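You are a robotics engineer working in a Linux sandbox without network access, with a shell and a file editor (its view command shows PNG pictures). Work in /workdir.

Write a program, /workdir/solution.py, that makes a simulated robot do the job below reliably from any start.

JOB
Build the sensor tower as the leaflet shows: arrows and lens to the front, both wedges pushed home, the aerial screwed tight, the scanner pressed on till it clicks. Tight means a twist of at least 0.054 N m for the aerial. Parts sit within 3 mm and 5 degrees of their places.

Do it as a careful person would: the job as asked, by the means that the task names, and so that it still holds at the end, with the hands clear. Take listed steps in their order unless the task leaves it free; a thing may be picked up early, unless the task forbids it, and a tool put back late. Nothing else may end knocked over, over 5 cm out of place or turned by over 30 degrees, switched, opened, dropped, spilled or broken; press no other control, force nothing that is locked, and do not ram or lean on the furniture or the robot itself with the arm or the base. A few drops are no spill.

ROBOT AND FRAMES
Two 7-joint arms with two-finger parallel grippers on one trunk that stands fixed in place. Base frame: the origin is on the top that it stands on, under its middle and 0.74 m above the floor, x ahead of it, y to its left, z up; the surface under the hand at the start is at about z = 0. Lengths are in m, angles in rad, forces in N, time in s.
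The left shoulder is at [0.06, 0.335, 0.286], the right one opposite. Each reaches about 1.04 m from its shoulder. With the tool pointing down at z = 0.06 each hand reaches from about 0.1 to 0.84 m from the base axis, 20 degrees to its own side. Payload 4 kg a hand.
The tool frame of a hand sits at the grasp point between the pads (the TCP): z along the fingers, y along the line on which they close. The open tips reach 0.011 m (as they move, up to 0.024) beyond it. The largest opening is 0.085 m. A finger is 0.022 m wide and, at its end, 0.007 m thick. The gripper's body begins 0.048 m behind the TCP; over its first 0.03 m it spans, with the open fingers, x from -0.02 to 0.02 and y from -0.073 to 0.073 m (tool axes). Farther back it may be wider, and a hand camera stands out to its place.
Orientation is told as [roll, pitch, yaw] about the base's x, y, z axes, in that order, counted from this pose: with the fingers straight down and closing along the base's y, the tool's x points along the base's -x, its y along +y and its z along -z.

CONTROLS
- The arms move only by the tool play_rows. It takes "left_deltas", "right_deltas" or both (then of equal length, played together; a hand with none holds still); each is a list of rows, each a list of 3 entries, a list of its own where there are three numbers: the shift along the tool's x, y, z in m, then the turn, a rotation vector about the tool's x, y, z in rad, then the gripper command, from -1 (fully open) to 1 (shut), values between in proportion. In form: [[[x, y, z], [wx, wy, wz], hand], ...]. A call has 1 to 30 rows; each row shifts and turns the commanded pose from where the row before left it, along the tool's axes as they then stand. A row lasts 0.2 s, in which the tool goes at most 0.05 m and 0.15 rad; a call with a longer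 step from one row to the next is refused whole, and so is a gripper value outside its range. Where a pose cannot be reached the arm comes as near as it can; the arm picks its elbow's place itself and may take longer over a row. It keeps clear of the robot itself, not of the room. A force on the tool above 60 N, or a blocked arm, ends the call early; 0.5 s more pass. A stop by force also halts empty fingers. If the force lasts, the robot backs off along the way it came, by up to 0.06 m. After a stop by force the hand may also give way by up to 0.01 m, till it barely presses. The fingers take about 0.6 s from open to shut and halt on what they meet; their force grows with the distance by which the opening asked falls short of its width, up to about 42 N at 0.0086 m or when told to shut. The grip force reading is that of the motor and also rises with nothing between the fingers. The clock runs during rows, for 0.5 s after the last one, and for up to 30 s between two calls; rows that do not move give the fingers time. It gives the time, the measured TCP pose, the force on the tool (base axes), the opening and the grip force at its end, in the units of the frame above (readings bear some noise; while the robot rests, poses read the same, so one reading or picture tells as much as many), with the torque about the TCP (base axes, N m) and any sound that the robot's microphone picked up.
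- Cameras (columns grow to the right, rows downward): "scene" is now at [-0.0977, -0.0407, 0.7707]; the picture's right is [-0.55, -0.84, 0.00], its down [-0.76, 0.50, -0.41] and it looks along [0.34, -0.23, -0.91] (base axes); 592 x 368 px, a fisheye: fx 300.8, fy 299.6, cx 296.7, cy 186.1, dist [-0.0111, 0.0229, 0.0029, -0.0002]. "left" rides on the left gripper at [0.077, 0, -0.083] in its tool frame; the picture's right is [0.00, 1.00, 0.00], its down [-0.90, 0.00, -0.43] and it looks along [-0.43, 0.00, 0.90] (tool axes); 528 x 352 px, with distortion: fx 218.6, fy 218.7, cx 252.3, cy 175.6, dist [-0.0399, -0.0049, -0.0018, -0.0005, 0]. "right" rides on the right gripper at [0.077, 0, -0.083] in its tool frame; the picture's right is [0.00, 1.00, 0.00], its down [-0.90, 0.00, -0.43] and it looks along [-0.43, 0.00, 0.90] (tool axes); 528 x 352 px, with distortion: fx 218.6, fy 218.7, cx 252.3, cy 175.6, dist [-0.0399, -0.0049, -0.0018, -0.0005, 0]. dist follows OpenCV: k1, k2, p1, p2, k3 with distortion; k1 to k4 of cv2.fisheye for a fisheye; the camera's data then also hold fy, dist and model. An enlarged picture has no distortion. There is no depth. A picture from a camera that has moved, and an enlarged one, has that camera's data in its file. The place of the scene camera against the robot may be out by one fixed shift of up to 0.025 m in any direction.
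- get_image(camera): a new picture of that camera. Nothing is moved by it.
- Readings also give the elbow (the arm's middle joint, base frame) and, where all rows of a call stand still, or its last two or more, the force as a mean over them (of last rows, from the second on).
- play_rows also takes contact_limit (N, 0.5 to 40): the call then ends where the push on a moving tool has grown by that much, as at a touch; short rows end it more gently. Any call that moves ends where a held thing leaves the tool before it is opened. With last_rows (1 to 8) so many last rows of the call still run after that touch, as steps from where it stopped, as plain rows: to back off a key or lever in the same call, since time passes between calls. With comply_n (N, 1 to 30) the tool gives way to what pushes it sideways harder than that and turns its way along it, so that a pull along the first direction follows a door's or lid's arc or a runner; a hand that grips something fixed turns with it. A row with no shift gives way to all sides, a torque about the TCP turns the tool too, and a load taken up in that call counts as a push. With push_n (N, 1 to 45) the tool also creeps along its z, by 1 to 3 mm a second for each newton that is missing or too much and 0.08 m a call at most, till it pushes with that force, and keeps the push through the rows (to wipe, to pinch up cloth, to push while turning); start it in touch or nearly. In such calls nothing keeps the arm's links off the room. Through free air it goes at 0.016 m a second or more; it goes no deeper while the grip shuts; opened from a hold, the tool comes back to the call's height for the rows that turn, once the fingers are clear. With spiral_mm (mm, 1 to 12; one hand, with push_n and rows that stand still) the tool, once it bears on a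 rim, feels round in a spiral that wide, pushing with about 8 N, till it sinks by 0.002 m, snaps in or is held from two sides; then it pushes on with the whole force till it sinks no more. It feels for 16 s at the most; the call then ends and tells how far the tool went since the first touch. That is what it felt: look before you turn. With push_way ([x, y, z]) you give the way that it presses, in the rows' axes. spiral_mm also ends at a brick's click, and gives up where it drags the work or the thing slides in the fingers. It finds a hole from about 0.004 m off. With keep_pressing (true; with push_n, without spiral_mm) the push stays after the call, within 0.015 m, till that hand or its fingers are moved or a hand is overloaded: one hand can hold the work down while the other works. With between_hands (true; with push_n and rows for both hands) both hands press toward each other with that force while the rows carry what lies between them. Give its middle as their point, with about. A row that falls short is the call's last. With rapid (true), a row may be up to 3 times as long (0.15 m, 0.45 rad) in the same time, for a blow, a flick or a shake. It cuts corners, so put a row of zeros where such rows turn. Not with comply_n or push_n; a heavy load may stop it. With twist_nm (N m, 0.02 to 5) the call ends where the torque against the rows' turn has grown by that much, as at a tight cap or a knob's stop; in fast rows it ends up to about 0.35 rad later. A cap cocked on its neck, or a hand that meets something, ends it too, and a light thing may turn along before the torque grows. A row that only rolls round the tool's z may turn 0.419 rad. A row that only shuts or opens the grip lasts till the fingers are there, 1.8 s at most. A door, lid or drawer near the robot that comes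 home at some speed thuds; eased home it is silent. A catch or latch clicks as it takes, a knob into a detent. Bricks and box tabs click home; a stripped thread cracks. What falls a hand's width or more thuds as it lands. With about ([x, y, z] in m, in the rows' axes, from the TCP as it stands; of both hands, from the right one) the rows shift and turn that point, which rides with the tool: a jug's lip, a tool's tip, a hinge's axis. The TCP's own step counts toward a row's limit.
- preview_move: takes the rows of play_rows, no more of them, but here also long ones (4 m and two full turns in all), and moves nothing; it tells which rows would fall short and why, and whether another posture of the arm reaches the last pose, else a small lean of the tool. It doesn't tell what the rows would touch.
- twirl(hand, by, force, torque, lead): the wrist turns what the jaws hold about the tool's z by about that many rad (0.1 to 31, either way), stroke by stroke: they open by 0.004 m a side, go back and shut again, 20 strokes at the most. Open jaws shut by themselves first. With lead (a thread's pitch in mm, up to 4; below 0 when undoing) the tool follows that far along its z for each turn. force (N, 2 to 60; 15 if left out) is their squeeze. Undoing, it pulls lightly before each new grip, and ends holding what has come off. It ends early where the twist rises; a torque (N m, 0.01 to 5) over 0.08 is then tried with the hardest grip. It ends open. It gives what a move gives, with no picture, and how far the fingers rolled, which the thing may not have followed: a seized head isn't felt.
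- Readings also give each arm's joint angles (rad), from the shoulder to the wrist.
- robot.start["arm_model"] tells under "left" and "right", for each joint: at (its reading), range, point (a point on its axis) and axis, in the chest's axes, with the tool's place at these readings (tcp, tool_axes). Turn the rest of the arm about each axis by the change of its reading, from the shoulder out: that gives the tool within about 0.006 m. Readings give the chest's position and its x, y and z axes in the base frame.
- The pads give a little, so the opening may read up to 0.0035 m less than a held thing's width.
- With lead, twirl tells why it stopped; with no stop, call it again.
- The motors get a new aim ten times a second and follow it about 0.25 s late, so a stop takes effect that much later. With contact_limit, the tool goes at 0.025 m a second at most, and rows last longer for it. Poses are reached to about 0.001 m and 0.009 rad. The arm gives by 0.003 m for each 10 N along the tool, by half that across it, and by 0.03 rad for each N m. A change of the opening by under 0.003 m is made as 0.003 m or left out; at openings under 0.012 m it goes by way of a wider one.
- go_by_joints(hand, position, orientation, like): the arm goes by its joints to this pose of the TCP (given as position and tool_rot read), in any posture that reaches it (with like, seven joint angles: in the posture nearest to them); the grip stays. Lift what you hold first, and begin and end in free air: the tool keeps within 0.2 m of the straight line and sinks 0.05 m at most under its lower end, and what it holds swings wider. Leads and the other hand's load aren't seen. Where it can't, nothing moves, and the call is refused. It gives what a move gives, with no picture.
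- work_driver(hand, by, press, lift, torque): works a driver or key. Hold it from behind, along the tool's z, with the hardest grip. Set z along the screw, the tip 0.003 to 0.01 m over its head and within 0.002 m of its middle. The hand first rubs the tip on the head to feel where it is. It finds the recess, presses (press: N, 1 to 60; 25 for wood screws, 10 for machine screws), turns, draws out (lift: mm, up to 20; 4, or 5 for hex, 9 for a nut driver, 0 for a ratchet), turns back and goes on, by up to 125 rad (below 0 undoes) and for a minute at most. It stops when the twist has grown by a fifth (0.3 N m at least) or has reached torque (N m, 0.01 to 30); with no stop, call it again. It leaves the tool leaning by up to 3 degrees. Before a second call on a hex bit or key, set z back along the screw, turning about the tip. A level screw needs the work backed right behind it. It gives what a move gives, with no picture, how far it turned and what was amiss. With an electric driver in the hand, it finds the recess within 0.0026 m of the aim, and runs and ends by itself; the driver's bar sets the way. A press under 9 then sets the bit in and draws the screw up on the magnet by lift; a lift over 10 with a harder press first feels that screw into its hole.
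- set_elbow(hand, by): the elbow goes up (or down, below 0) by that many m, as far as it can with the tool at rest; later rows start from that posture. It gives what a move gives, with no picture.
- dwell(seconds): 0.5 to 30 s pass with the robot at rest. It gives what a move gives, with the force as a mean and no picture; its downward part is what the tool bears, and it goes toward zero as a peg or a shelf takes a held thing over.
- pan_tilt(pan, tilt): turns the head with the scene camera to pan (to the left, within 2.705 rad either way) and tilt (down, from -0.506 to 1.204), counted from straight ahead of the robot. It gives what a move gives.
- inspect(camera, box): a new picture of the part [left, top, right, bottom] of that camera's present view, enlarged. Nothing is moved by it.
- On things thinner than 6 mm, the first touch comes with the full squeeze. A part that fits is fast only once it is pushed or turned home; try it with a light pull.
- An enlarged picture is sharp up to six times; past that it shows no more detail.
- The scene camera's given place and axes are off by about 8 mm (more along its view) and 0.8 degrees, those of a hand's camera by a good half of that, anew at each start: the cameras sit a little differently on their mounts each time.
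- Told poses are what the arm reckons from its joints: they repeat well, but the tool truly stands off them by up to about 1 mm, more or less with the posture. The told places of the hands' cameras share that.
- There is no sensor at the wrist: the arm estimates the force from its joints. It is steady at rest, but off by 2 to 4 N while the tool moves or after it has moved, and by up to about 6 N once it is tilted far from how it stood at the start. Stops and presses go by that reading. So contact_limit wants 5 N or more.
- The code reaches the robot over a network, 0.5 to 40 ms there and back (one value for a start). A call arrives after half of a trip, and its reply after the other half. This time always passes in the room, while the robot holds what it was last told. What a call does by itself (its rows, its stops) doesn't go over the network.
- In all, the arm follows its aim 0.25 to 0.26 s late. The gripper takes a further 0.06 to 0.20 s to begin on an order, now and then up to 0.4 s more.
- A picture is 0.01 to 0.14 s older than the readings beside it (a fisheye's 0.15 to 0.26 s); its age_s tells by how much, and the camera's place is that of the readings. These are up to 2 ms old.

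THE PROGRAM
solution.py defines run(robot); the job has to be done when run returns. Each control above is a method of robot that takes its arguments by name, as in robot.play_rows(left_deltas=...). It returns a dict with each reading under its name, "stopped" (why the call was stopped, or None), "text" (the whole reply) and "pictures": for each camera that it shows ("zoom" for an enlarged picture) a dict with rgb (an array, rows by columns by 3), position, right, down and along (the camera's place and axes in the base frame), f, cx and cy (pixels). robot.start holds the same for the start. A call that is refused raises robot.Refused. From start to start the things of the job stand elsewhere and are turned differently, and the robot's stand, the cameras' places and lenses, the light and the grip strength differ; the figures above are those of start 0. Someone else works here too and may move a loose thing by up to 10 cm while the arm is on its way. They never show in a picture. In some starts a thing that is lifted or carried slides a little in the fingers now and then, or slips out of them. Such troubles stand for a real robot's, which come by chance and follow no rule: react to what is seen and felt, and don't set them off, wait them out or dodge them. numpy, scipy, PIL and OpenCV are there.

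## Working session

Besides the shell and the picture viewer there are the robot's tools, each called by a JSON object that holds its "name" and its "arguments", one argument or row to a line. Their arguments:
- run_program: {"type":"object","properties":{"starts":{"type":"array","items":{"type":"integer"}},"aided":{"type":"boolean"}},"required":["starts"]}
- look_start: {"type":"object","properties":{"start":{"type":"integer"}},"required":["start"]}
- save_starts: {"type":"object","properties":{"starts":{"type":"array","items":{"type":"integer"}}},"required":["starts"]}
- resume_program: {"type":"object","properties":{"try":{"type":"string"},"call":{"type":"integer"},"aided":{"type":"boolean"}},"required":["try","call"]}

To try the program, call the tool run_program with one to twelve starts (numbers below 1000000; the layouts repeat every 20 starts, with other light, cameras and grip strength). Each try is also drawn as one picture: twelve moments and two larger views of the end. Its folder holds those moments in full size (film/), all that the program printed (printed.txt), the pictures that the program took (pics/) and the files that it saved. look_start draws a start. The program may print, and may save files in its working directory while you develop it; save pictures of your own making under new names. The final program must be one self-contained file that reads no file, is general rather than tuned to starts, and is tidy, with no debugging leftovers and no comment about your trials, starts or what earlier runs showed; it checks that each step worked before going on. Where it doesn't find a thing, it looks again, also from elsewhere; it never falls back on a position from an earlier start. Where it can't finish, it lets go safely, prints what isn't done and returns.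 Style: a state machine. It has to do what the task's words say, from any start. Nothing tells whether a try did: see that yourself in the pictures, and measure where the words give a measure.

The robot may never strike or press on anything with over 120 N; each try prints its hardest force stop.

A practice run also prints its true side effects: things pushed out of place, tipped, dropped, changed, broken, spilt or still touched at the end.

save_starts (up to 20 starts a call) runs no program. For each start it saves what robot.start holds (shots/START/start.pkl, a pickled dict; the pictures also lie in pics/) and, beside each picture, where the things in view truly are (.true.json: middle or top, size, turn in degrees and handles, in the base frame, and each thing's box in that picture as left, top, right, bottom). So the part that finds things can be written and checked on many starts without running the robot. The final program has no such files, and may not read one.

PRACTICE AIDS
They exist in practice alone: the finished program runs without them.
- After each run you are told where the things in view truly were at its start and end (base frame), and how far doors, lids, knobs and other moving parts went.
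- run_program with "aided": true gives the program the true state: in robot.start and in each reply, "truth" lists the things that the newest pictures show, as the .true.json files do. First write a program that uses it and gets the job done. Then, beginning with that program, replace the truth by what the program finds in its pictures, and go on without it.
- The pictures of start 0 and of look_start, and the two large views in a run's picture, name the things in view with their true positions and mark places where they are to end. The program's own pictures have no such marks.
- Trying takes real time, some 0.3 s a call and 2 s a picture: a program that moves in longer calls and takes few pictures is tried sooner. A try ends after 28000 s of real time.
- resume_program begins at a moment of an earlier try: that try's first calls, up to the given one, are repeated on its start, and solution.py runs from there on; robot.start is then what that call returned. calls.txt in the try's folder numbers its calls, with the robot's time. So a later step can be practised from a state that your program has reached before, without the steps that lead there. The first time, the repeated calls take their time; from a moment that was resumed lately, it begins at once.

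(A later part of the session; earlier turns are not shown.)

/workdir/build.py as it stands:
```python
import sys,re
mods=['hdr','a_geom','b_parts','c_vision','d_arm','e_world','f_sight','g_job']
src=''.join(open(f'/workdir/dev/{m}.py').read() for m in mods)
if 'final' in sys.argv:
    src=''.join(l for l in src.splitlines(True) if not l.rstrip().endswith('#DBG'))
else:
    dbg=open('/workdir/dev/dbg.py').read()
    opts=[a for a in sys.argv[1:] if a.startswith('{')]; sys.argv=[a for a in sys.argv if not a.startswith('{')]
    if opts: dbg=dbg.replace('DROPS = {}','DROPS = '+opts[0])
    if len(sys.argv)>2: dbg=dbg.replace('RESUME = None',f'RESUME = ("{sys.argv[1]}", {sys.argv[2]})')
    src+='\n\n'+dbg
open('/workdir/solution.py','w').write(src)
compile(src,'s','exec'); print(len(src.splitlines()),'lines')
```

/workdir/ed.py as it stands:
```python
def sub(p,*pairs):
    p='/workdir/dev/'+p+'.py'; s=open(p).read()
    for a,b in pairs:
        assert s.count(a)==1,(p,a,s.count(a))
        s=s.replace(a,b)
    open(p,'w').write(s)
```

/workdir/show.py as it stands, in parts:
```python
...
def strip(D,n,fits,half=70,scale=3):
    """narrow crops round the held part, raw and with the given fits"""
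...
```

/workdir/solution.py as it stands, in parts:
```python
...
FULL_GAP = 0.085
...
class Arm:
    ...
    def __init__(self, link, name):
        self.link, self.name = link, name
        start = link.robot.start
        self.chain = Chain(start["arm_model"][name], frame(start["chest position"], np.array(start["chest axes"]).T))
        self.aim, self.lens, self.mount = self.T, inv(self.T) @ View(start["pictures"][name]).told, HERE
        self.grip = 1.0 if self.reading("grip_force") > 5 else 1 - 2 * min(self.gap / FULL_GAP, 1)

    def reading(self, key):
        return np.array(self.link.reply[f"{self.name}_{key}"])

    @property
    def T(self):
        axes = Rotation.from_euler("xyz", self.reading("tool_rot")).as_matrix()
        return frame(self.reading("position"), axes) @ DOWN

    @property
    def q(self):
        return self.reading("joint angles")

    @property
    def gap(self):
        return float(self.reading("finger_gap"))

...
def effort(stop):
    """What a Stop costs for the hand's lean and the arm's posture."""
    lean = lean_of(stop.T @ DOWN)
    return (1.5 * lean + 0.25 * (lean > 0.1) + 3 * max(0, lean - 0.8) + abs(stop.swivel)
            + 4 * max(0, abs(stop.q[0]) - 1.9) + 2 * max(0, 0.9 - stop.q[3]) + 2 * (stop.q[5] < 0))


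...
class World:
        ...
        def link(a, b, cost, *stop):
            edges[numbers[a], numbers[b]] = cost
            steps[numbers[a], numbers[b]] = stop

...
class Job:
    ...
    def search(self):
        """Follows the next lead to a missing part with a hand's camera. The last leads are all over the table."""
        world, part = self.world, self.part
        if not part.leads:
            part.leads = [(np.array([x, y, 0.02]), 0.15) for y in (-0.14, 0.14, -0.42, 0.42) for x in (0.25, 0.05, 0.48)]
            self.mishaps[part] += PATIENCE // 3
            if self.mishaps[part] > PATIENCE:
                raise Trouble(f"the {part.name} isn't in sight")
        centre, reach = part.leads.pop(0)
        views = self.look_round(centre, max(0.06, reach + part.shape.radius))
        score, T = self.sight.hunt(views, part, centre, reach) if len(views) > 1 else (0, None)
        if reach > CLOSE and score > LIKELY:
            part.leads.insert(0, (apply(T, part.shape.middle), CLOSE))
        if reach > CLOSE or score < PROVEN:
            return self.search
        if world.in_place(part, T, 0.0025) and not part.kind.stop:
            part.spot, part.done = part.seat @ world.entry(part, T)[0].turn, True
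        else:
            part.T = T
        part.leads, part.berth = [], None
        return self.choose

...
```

```bash
cd /workdir; cat dev/e_world.py
```

```text
# ---------------------------------------------------------------- the workplace and the planning

# The table top with the walls behind it and to its left, in the table's frame.
ROOM = Shape(block(-900, 500, -900, 700, -200, -1), block(400, 600, -900, 700, 0, 1500),
             block(-900, 600, 600, 800, 0, 1500))
HOVER = 0.07  # how far back from a grip the hand stands to look
LIFT = 0.055  # how far a part is lifted before it is carried
PICK_SPARE, TIGHT_SPARE, DROP_SPARE = 0.016, 0.006, 0.008  # how much wider than the part the fingers open
MARGIN = 0.016  # the room that the arm keeps on its way
Stop = collections.namedtuple("Stop", "T q swivel postures")  # postures: q, and those on the ways in and out
Hold = collections.namedtuple("Hold", "arm grip pick cost")
Goal = collections.namedtuple("Goal", "T near over turn cost")  # turn: against the seat; None on the table
Plan = collections.namedtuple("Plan", "arm grip pick place goal")


class Trouble(Exception):
    """Something didn't go as planned."""


class Part:
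    """A part of the kit. T is where it lies while it is loose; `spot` where it sits on the base once built in."""

    def __init__(self, name, kind, seat, mates, berth):
        self.name, self.kind, self.shape = name, KINDS[kind], KINDS[kind].shape
        self.seat, self.mates, self.berth = seat, mates, berth
        self.T, self.spot, self.done = None, None, False
        self.leads = []  # where it is to be looked for: pairs of a place and a reach
        self.doubts = collections.Counter()  # how often each pair of an arm and a grip has failed on it

    def lose(self, T):
        """Forgets where the part is; it was last at T."""
        self.T, self.spot, self.berth, self.done = None, None, None, False
        self.leads = [(np.minimum(apply(T, self.shape.middle), (1, 1, 0.06)), 0.1)]


def balls_of(poses, local):
    """Balls carried along by each of these poses."""
    return np.vstack([np.c_[apply(T, local[:, :3]), local[:, 3]] for T in poses])


def clearance(balls, items):
    """The least distance, up to 0.03, between the balls and the items."""
    least = 0.03
    for shape, T in items:
        local, margin = apply(inv(T), balls[:, :3]), balls[:, 3:] + max(least, 0)
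        near = np.all((local > shape.box[0] - margin) & (local < shape.box[1] + margin), axis=1)
        if near.any():
            least = min(least, shape.distance(local[near], balls[near, 3]).min())
    return least


def effort(stop):
    """What a Stop costs for the hand's lean and the arm's posture."""
    lean = lean_of(stop.T @ DOWN)
    return (1.5 * lean + 0.25 * (lean > 0.1) + 3 * max(0, lean - 0.8) + abs(stop.swivel)
            + 4 * max(0, abs(stop.q[0]) - 1.9) + 2 * max(0, 0.9 - stop.q[3]) + 2 * (stop.q[5] < 0))


def cheapest(edges, revise, tries):
    """The cheapest path from node 0 to node 1, or None. The costs of the edges are only first guesses:
    `revise` tells what an edge costs besides, and is asked for those alone that matter."""
    pairs, revised = np.array([(0, 0), (1, 1), *edges]), set()
    costs = np.full((pairs.max() + 1,) * 2, math.inf)
    costs[tuple(pairs[2:].T)] = np.array(list(edges.values())) + 1e-6
    for _ in range(tries):
        totals, before = dijkstra(costs, indices=0, return_predecessors=True)
        if np.isinf(totals[1]):
            return None
        path = [1]
        while path[0]:
            path.insert(0, int(before[path[0]]))
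        unknown = [edge for edge in zip(path, path[1:]) if edge not in revised]
        if not unknown:
            return path
        for edge in unknown:
            revised.add(edge)
            costs[edge] += revise(*edge)
            if np.isinf(costs[edge]):
                edges[edge] = math.inf
                break
    return None


class World:
    """What is known of the things on the table, and the moves that keep clear of them."""

    def __init__(self, arms):
        self.arms = arms
        self.table = self.leaflet = self.holder = self.base = None
        self.parts = [Part(*step) for step in STEPS]

    def tower(self, names=None, skip=None):
        """The base and what is built in, in the base's frame."""
        named = [("base", BASE, HERE)] + [(p.name, p.shape, p.spot) for p in self.parts
                                          if p.spot is not None and p is not skip]
        return [(shape, T) for name, shape, T in named if names is None or name in names]

    def stock(self):
        """What still stands in the holder, and the holder, in the holder's frame."""
        return [(HOLDER, HERE)] + [(p.shape, p.berth) for p in self.parts if p.berth is not None]

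    def set_holder(self, T):
        self.holder = levelled(T)
        for part in self.parts:
            if part.berth is not None:
                part.T = self.holder @ part.berth

    def around(self, skip=None):
        """All things on the table but the tower and the part to skip."""
        things = [(COLUMN, HERE), (LEAFLET, self.leaflet), (HOLDER, self.holder)]
        things += [(p.shape, p.T) for p in self.parts if p is not skip and p.spot is None]
        return [(shape, T) for shape, T in things if T is not None]

    def things(self, skip=None):
        return self.around(skip) + (placed(self.tower(skip=skip), self.base) if self.base is not None else [])

    def on_table(self, spots):
        return np.all(np.abs(spots - self.table[:2, 3]) < (0.4, 0.6), axis=1)

    def hand_room(self, poses, gaps, skip=None, load=(), extra=()):
        """The clearance of a hand with its load at these poses."""
        local = np.vstack([fingers(round(gap / MM)).wire for gap in gaps] + [apply(T, s.wire) for s, T in load])
        balls = balls_of(poses, np.vstack([bare(local), HAND_BALLS]))
        return clearance(balls, [(ROOM, self.table), (STANDS, HERE), *self.things(skip), *extra])

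    def arm_room(self, arm, q, parked=True):
        """The clearance of an arm in these postures from the room and from the other arm."""
        def body(chain, q):
            return np.vstack([chain.links(q), balls_of(chain.forward(q)[0], HAND_BALLS)])

        other = self.arms[arm is self.arms[0]]
        mine, theirs = body(arm.chain, q), body(other.chain, (other.PARKED if parked else other.q)[None])
        between = np.linalg.norm(mine[:, None, :3] - theirs[:, :3], axis=2) - mine[:, 3:] - theirs[:, 3]
        fixed = [(ROOM, self.table), (COLUMN, HERE), (LEAFLET, self.leaflet)]
        return min(between.min() - 0.02, clearance(arm.chain.links(q), fixed), clearance(mine, fixed[:1]) + 0.01)

    def stops(self, arm, chains):
        """For each chain of poses, a Stop at its first pose if the arm reaches all of them alike, else None."""
        chains = np.array(chains)
        found = [None] * len(chains)
        for swivel in arm.SWIVELS:
            todo = [k for k, stop in enumerate(found) if stop is None]
            if todo:
                q, ok = arm.chain.inverse(chains[todo].reshape(-1, 4, 4), swivel)
                q, ok = q.reshape(len(todo), -1, 7), ok.reshape(len(todo), -1)
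                for k, postures, reached in zip(todo, q, ok):
                    if reached.all() and np.ptp(postures, axis=0).max() < 1.2:
                        found[k] = Stop(chains[k, 0], postures[0], swivel, postures)
        return found

    def posture(self, arm, T, swivel=0.0):
        for each in (swivel, *arm.SWIVELS):
            q, ok = arm.chain.inverse([T], each)
            if ok[0]:
                return q[0]
        return None

    def vantages(self, arm, target, distance, count):
        """Postures, as unlike as can be, in which the hand's camera faces the target from about this far."""
        for far in (distance, distance + 0.07, distance + 0.14):
            tools = [turn(z=yaw * DEG) @ DOWN for yaw in range(0, 360, 15)]
            tools = [shift(*target - apply(T @ arm.lens, (0, 0, far))) @ T for T in tools]
            found = [stop.q for stop in self.stops(arm, [[T] for T in tools]) if stop and abs(stop.q[6]) < 2.2
                     and min(self.hand_room([stop.T], [FULL_GAP]), self.arm_room(arm, stop.q[None])) > 0.02]
            if len(found) > count:
                found.sort(key=lambda q: q[6])
                return [found[k] for k in np.linspace(0, len(found) - 1, count).astype(int)]
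        return []

    def seat(self, part, S, base):
        """The part's goal in the tower, with its poses just before it goes in and above the whole tower."""
        T = base @ part.seat @ S
        way = T[:3, :3] @ part.kind.way
        near = shift(*-way * (part.kind.entries[0] + 5 * MM) + UP * (abs(way[2]) < 0.5) * MM) @ T
        top = max(apply(P, shape.corners)[:, 2].max() for shape, P in self.tower(skip=part) if shape is not AERIAL)
        return Goal(T, near, shift(z=max(0.0, top + 0.018 - near[2, 3])) @ near, S, 0.0)

    def free_spots(self, part, count=6):
        """Places on the table, handy for both arms, where the part can be put down."""
        spots = np.mgrid[0.1:0.55:0.03, -0.5:0.52:0.03].reshape(2, -1).T
        spots = spots[np.all(np.abs(spots - self.table[:2, 3]) < (0.3, 0.5), axis=1)]
        balls = np.c_[spots, np.full(len(spots), 0.02), np.full(len(spots), part.shape.radius)]
        room = np.min([shape.distance(apply(inv(T), balls[:, :3]), balls[:, 3])
                       for shape, T in [(STANDS, HERE), *self.things(part)]], axis=0)
        reach = np.array([np.linalg.norm(spots - arm.chain.points[1, :2], axis=1) for arm in self.arms])
        costs = np.abs(reach - 0.42).min(0) + 2 * np.maximum(reach.max(0) - 0.62, 0) - 6 * np.minimum(room, 0.09)
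        chosen = []
        for k in np.argsort(costs):
            if room[k] > 0.005 and all(np.linalg.norm(spots[k] - spot) > 0.08 for spot, _ in chosen):
                chosen.append((spots[k], 2 * costs[k]))
        return chosen[:count]

    def opening(self, part, T, width):
        """How wide the fingers open for a pick at T, and the room that they have. In a tight place they open less."""
        poses = [*line(T, T @ shift(z=-HOVER), 0.012), *line(T, shift(z=LIFT) @ T, 0.014)[1:]]
        for spare, most in ((PICK_SPARE, math.inf), (TIGHT_SPARE, 0.002)):
            gap = min(width + spare, FULL_GAP)
            room = min(most, self.hand_room(poses, [width, gap], part))
            if room > 0.002:
                break
        return gap, room

    def risk(self, part, arm, grip, stop, goal=None):
        """What the lack of room costs at a Stop, for building in at this goal or else for picking and putting down."""
        back = stop.T @ shift(z=-HOVER)
        if goal is None:
            hand = self.opening(part, stop.T, grip.width)[1] - 0.5 * MM
        else:
            poses = [*line(stop.T, back, 0.012), *line(stop.T, goal.near @ grip.T)]
            hand = self.hand_room(poses, [grip.width, min(grip.width + DROP_SPARE, FULL_GAP)], part) - 0.3 * MM
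        links = self.arm_room(arm, stop.postures) if hand > 0 else 0
        return 80 * (max(0, 0.008 - hand) + max(0, 0.02 - links)) if links > 0 else math.inf

    def picks(self, part, lies, arm, grips):
        """The pairs of a grip and a Stop with which this arm reaches the part where it lies."""
        starts = part.kind.turns if part.kind.round else [HERE]
        tools = [(grip, lies @ S @ grip.T) for grip in grips for S in starts]
        tools = [(grip, T) for grip, T in tools if not steep(T)]
        stops = self.stops(arm, [(T, T @ shift(z=-HOVER), shift(z=LIFT) @ T) for _, T in tools])
        return [(grip, stop) for (grip, _), stop in zip(tools, stops) if stop]

    def places(self, arm, grips, goals):
        """For each grip, the pairs of a goal and a Stop with which this arm reaches it."""
        tools = [(grip, goal) for grip in grips for goal in goals if not steep(goal.T @ grip.T)]
        stops = self.stops(arm, [(goal.T @ grip.T, goal.over @ grip.T, goal.T @ grip.T @ shift(z=-HOVER))
                                 for grip, goal in tools])
        found = collections.defaultdict(list)
        for (grip, goal), stop in zip(tools, stops):
            if stop:
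                found[grip].append((goal, stop))
        return found

    def seats(self, part):
        return [self.seat(part, S, self.base) for S in part.kind.turns]

    def entry(self, part, T):
        """The goal that a part at T is lined up with and how far it is from that; else None and infinity."""
        goal = min(self.seats(part), key=lambda goal: apart(goal.T, T)[1])
        by = offset(goal.T, T)
        short = -by[:3] @ part.kind.way
        if np.linalg.norm(by[:3] + short * part.kind.way) > 0.004 or np.linalg.norm(by[3:]) > 10 * DEG:
            return None, math.inf
        return goal, abs(short)

    def in_place(self, part, T, within):
        """Whether a part at T sits this near to its place."""
        goal = self.entry(part, T)[0]
        if goal is None:
            return False
        distance, angle = apart(goal.T, T)
        return distance < within and (lean_of(T) if part.kind.round else angle) < 4.5 * DEG

    def landings(self, part):
        """Goals on the table, in all the ways that the part can be laid down."""
        found = [(flat(*spot, 0, yaw * DEG) @ T, cost) for spot, cost in self.free_spots(part)
                 for yaw in range(0, 360, 30) for T in part.kind.rests]
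        return [Goal(T, shift(z=0.01) @ T, shift(z=LIFT) @ T, None, cost) for T, cost in found]

    def holds(self, part, grips, active):
        """The ways to get hold of a loose part with these grips."""
        return [Hold(arm, grip, stop, grip.cost + 0.5 * part.doubts[arm, grip] + 0.3 * (arm is not active)
                     + effort(stop) + 0.05 * np.abs(stop.q - arm.q).max())
                for arm in self.arms for grip, stop in self.picks(part, part.T, arm, grips)]

    def direct(self, part, holds):
        """The best Plan that leads from one of these holds straight to the part's seat, or None."""
        def risk(plan, stop, goal):
            if id(stop) not in risks:
                risks[id(stop)] = self.risk(part, plan.arm, plan.grip, stop, goal)
            return risks[id(stop)]

        risks, queue, seats = {}, [], self.seats(part)
        places = {arm: self.places(arm, {hold.grip for hold in holds if hold.arm is arm}, seats) for arm in self.arms}
        for arm, grip, pick, cost in holds:
            for goal, place in places[arm][grip]:
                total = (cost + effort(place) + 0.15 * np.abs(place.q - pick.q).max()
                         + 0.2 * abs(place.q[6]) * (part.shape is AERIAL))
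                queue.append((total, len(queue), False, Plan(arm, grip, pick, place, goal)))
        heapq.heapify(queue)
        while queue and queue[0][0] < math.inf:
            cost, number, checked, plan = heapq.heappop(queue)
            if checked:
                return plan
            cost += risk(plan, plan.place, plan.goal) + (0 if part.T is None else risk(plan, plan.pick, None))
            heapq.heappush(queue, (cost, number, True, plan))
        return None

    def staged(self, part, holds):
        """The first Plan of the best chain of put-downs that leads from one of these holds to the part's seat."""
        def link(a, b, cost, *stop):
            edges[numbers[a], numbers[b]] = cost
            steps[numbers[a], numbers[b]] = stop

        def revise(a, b):
            return self.risk(part, *steps[a, b][:4]) if steps[a, b] else 0

        if part.T is not None and all(self.risk(part, *hold[:3]) == math.inf for hold in holds):
            return None
        kind, landings, seats = part.kind, self.landings(part), self.seats(part)
        numbers, edges, steps = collections.defaultdict(itertools.count(2).__next__, start=0, end=1), {}, {}
        places = {arm: self.places(arm, kind.all_grips, landings) for arm in self.arms}
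        for k, (arm, grip, pick, cost) in enumerate(holds):
            link("start", ("first", k), cost, *(() if part.T is None else (arm, grip, pick)))
            for goal, stop in places[arm][grip]:
                link(("first", k), id(goal), 2 + goal.cost + effort(stop), arm, grip, stop, None, goal)
        for arm in self.arms:
            for grip, reached in places[arm].items():
                for goal, stop in reached:
                    link(id(goal), (arm, grip), grip.cost + 0.5 * part.doubts[arm, grip] + effort(stop), arm, grip, stop)
                    link((arm, grip), id(goal), 2 + goal.cost + effort(stop), arm, grip, stop)
            for grip, reached in self.places(arm, kind.grips, seats).items():
                for goal, stop in reached:
                    link((arm, grip), id(goal), effort(stop), arm, grip, stop, goal)
                    link(id(goal), "end", 0)
        path = cheapest(edges, revise, 600)
        if path is None:
            return None
        arm, grip, place, _, goal = steps[path[1], path[2]]
        return Plan(arm, grip, steps[0, path[1]][2] if steps[0, path[1]] else None, place, goal)

    def slides(self, part):
        """The shifts along the table that are free for a part, with their costs. Loose parts may give way."""
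        points, others, spot = apply(part.T, part.shape.wire), self.things(part), self.free_spots(part)[0][0]
        fixed = [(shape, T) for shape, T in others if not any(T is p.T and p.berth is None for p in self.parts)]
        least = np.clip(clearance(bare(points), fixed) - 0.002, -0.005, -0.002)
        for yaw in range(0, 360, 4):
            bumped = False
            for by in np.arange(0.01, 0.3, 0.01)[:, None] * turn(z=yaw * DEG)[:3, 0]:
                there = points + by
                if clearance(bare(there), fixed) < least or not self.on_table((there + 0.1 * by)[:, :2]).all():
                    break
                room, length = clearance(bare(there), others), np.linalg.norm(by)
                bumped |= room < least
                if length > 0.025:
                    yield np.linalg.norm(there[:, :2].mean(0) - spot) + 2 * length - 50 * room + 0.3 * bumped, by

    def shove(self, part):
        """An arm, a Stop and a last pose for a push with the shut fingers that frees a hemmed-in part, or None."""
        points, middle = apply(part.T, part.shape.wire), apply(part.T, part.shape.middle)
        chance, pushes = np.random.default_rng(0), []
        for cost, by in self.slides(part):
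            way, side = unit(by), np.cross(UP, unit(by))
            for aside, x, y, roll in chance.normal(0, (0.15, 0.25, 0.25, 9), (12, 4)):
                tip = middle + aside * np.ptp(points @ side) * side - (((middle - points) @ way).max() + 0.02) * way
                tip[2] = points[:, 2].min() + 0.003 + 0.012 * math.hypot(x, y)
                start = pose(tip, (x, y, 0)) @ turn(z=roll) @ DOWN @ shift(z=-protrusion(0))
                pushes.append((cost + 3 * abs(aside) + math.hypot(x, y), start, shift(*by + 0.01 * way) @ start))
        for _, start, end in sorted(pushes, key=lambda push: push[0]):
            chain = [start, start @ shift(z=-HOVER), end, end @ shift(z=-HOVER)]
            if (self.hand_room(line(*chain[:2]), [0]) > MM
                    and self.hand_room(line(start, end) + line(*chain[2:]), [0], part) > MM):
                for arm in self.arms:
                    stop = self.stops(arm, [chain])[0]
                    if stop and self.arm_room(arm, stop.postures) > 0.005:
                        return arm, stop, end
        return None

    def route(self, arm, goal, gap, part=None, load=()):
        """Postures that lead from the arm's own to `goal` in straight lines of the joints, or None."""
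        def room(q):
            return min(self.hand_room(arm.chain.forward(q)[0], [gap], part, load),
                       self.arm_room(arm, q, parked=False) + 0.01)

        def sweep(a, b):
            return np.abs(b - a) @ (0.7, 0.7, 0.4, 0.6, 0.3, 0.35, 0.12)

        def revise(a, b):
            """A leg has to keep the full margin, except next to an end that has less."""
            q = np.linspace(nodes[a], nodes[b], 2 + int(sweep(nodes[a], nodes[b]) / 0.02))
            slope = 2 * MM * np.arange(-1, len(q) - 1)
            need = np.minimum(MARGIN, np.minimum(rooms[a] + slope, rooms[b] + slope[::-1]))
            return 0 if all(room(q[need == each]) > each for each in np.unique(need)[::-1]) else math.inf

        def raised(q):
            T = arm.chain.forward(q[None])[0][0]
            above, ok = arm.chain.inverse([shift(z=z) @ T for z in (0.03, 0.07, 0.12, 0.2)], q[2])
            high = [q - (0, up, 0, 0, 0, 0, 0) for up in (0.25, 0.6)] + [np.r_[q[0], 0, 0, 1.6, 0, 1.5, q[6]]]
            return [p for p in above[ok] if np.abs(p - q).max() < 1.2] + high

        nodes, chance = [arm.q, goal], np.random.default_rng(0)
        rooms, edges = [room(q[None]) for q in nodes], {}
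        more = raised(arm.q) + raised(goal) + [(arm.q + goal) / 2 + (0, up, 0, bend, 0, -up - bend, 0) for up, bend
                                               in ((-0.15, 0), (-0.35, 0), (-0.35, 0.4), (-0.35, -0.4), (-0.7, 0))]
        for _ in range(4):
            for q in more:
                if np.all((q > arm.chain.limits[0] + 0.05) & (q < arm.chain.limits[1] - 0.05)):
                    free = room(q[None])
                    if free > min(MARGIN, max(min(rooms[:2]), 0.004)):
                        nodes.append(q)
                        rooms.append(free)
            for a, b in itertools.permutations(range(len(nodes)), 2):
                edges.setdefault((a, b), 0.15 + sweep(nodes[a], nodes[b]) + 20 * max(0, MARGIN - rooms[b]))
            path = cheapest(edges, revise, 150)
            if path:
                return [nodes[k] for k in path[1:]]
            more = [q + chance.normal(0, spread, 7) for q in (arm.q, goal, arm.PARKED) for spread in (0.1, 0.3, 0.5) * 4]
        return None
```

```bash
cd /workdir; ls runs/028_start150 runs/028_start150/film | head -40; cat runs/02[5-8]*/notes.txt | grep -o "heard[^]]*" | cut -c1-90 | sort | uniq -c | sort -rn | head -20; cat > unused.py <<'E'
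import ast,collections,sys
src=open('solution.py').read(); t=ast.parse(src); defs=collections.Counter(); uses=collections.Counter()
for n in ast.walk(t):
    if isinstance(n,(ast.FunctionDef,ast.ClassDef)): defs[n.name]+=1
    if isinstance(n,ast.Name): (defs if isinstance(n.ctx,ast.Store) else uses)[n.id]+=1
    if isinstance(n,ast.Attribute): (defs if isinstance(n.ctx,ast.Store) else uses)[n.attr]+=1
    if isinstance(n,ast.alias): defs[n.asname or n.name]+=1
    if isinstance(n,ast.arg): defs[n.arg]+=1
print('unused',[k for k in defs if not uses[k]])
for f in ast.walk(t):
    if isinstance(f,ast.FunctionDef):
        st={n.id for n in ast.walk(f) if isinstance(n,ast.Name) and isinstance(n.ctx,ast.Store)}|{a.arg for a in f.args.args}
        ld={n.id for n in ast.walk(f) if isinstance(n,ast.Name) and isinstance(n.ctx,ast.Load)}
        if st-ld-{'_','self'}: print(f.name,st-ld-{'_','self'})
import builtins
print('undefined',{n.id for n in ast.walk(t) if isinstance(n,ast.Name) and isinstance(n.ctx,ast.Load) and not defs[n.id] and not hasattr(builtins,n.id)})
for i,l in enumerate(src.split('\n')):
    if len(l)>120: print(i+1,len(l),l.strip()[:60])
E
python build.py final; python unused.py
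```

```text
runs/028_start150:
calls.txt
dbg.pkl
film
film.png
notes.txt
pics
printed.txt
solution.py

runs/028_start150/film:
00_0s.png
01_34s.png
02_77s.png
03_107s.png
04_136s.png
05_178s.png
06_250s.png
07_315s.png
08_395s.png
09_494s.png
10_748s.png
11_838s.png
     27 heard: snap'
     27 heard', 'snap')
     12 heard', 'thud')
     10 heard: thud'
      1 heard: thud', 'stopped (right hand): the held thing left the tool; the commanded pose is n
      1 heard: thud', 'stopped (left hand): the held thing left the tool; the commanded pose is no
2156 lines
unused ['__init__', '_']
undefined {'trouble'}
1304 121 link(id(goal), (arm, grip), grip.cost + 0.5 * part.doubts[ar
1391 121 more = [q + chance.normal(0, spread, 7) for q in (arm.q, goa
1872 121 part.leads = [(np.array([x, y, 0.02]), 0.15) for y in (-0.14
```

```bash
cd /workdir; for f in runs/02[5-8]*/notes.txt; do awk '/^==/{s=$2" "$3} /heard: snap/{print s}' $f; done | sort | uniq -c; grep -n "\.force\b" dev/[a-g]_*.py; python - <<'E'
exec(open('ed.py').read())
h=open('dev/hdr.py').read()
doc='''"""Builds the sensor tower from its kit.

The parts are modelled as prisms and found by fitting their colours and edges to the pictures. Job, at the end of the
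file, is the state machine. Each of the leaflet's steps goes through

    choose, approach, grasp, lift, carry, lower, sink (or slide_in), screw_on or press_on, release, pinch, verify,

as far as these apply to the part. A state whose check fails raises Trouble, and that leads to recover: a part that is
still held is withdrawn and tried again; one that isn't is searched for, if need be shoved free or set down to be
gripped anew, and then taken again.
"""
'''
if not h.startswith('"""'): open('dev/hdr.py','w').write(doc+h)
sub('d_arm',('''    @property
    def force(self):
        return self.reading("ft_force")

''',''),('''        self.grip = 1.0 if self.reading("grip_force") > 5 else 1 - 2 * min(self.gap / FULL_GAP, 1)
''','''        self.grip = 1 - 2 * min(self.gap / FULL_GAP, 1)
'''))
sub('e_world',('''                for goal, stop in reached:
                    link(id(goal), (arm, grip), grip.cost + 0.5 * part.doubts[arm, grip] + effort(stop), arm, grip, stop)
''','''                cost = grip.cost + 0.5 * part.doubts[arm, grip]
                for goal, stop in reached:
                    link(id(goal), (arm, grip), cost + effort(stop), arm, grip, stop)
'''),('''            more = [q + chance.normal(0, spread, 7) for q in (arm.q, goal, arm.PARKED) for spread in (0.1, 0.3, 0.5) * 4]
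''','''            more = [q + chance.normal(0, spread, 7)
                    for q in (arm.q, goal, arm.PARKED) for spread in (0.1, 0.3, 0.5) * 4]
'''))
sub('g_job',('''            part.leads = [(np.array([x, y, 0.02]), 0.15) for y in (-0.14, 0.14, -0.42, 0.42) for x in (0.25, 0.05, 0.48)]
''','''            part.leads = [(np.array([x, y, 0.02]), 0.15)
                          for y in (-0.14, 0.14, -0.42, 0.42) for x in (0.25, 0.05, 0.48)]
'''))
E
python build.py; sed -n 1,30p solution.py | head -30
```

```text
     27 press_on scanner
2337 lines
"""Builds the sensor tower from its kit.

The parts are modelled as prisms and found by fitting their colours and edges to the pictures. Job, at the end of the
file, is the state machine. Each of the leaflet's steps goes through

    choose, approach, grasp, lift, carry, lower, sink (or slide_in), screw_on or press_on, release, pinch, verify,

as far as these apply to the part. A state whose check fails raises Trouble, and that leads to recover: a part that is
still held is withdrawn and tried again; one that isn't is searched for, if need be shoved free or set down to be
gripped anew, and then taken again.
"""
import collections
import functools
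import heapq
import itertools
import math

import cv2
import numpy as np
from scipy import ndimage
from scipy.optimize import least_squares
from scipy.sparse.csgraph import dijkstra
from scipy.spatial.transform import Rotation


# ---------------------------------------------------------------- geometry
# A pose is a 4x4 matrix. Shapes are drawn in mm; everything else is in m.

MM = 0.001
DEG = math.pi / 180
```

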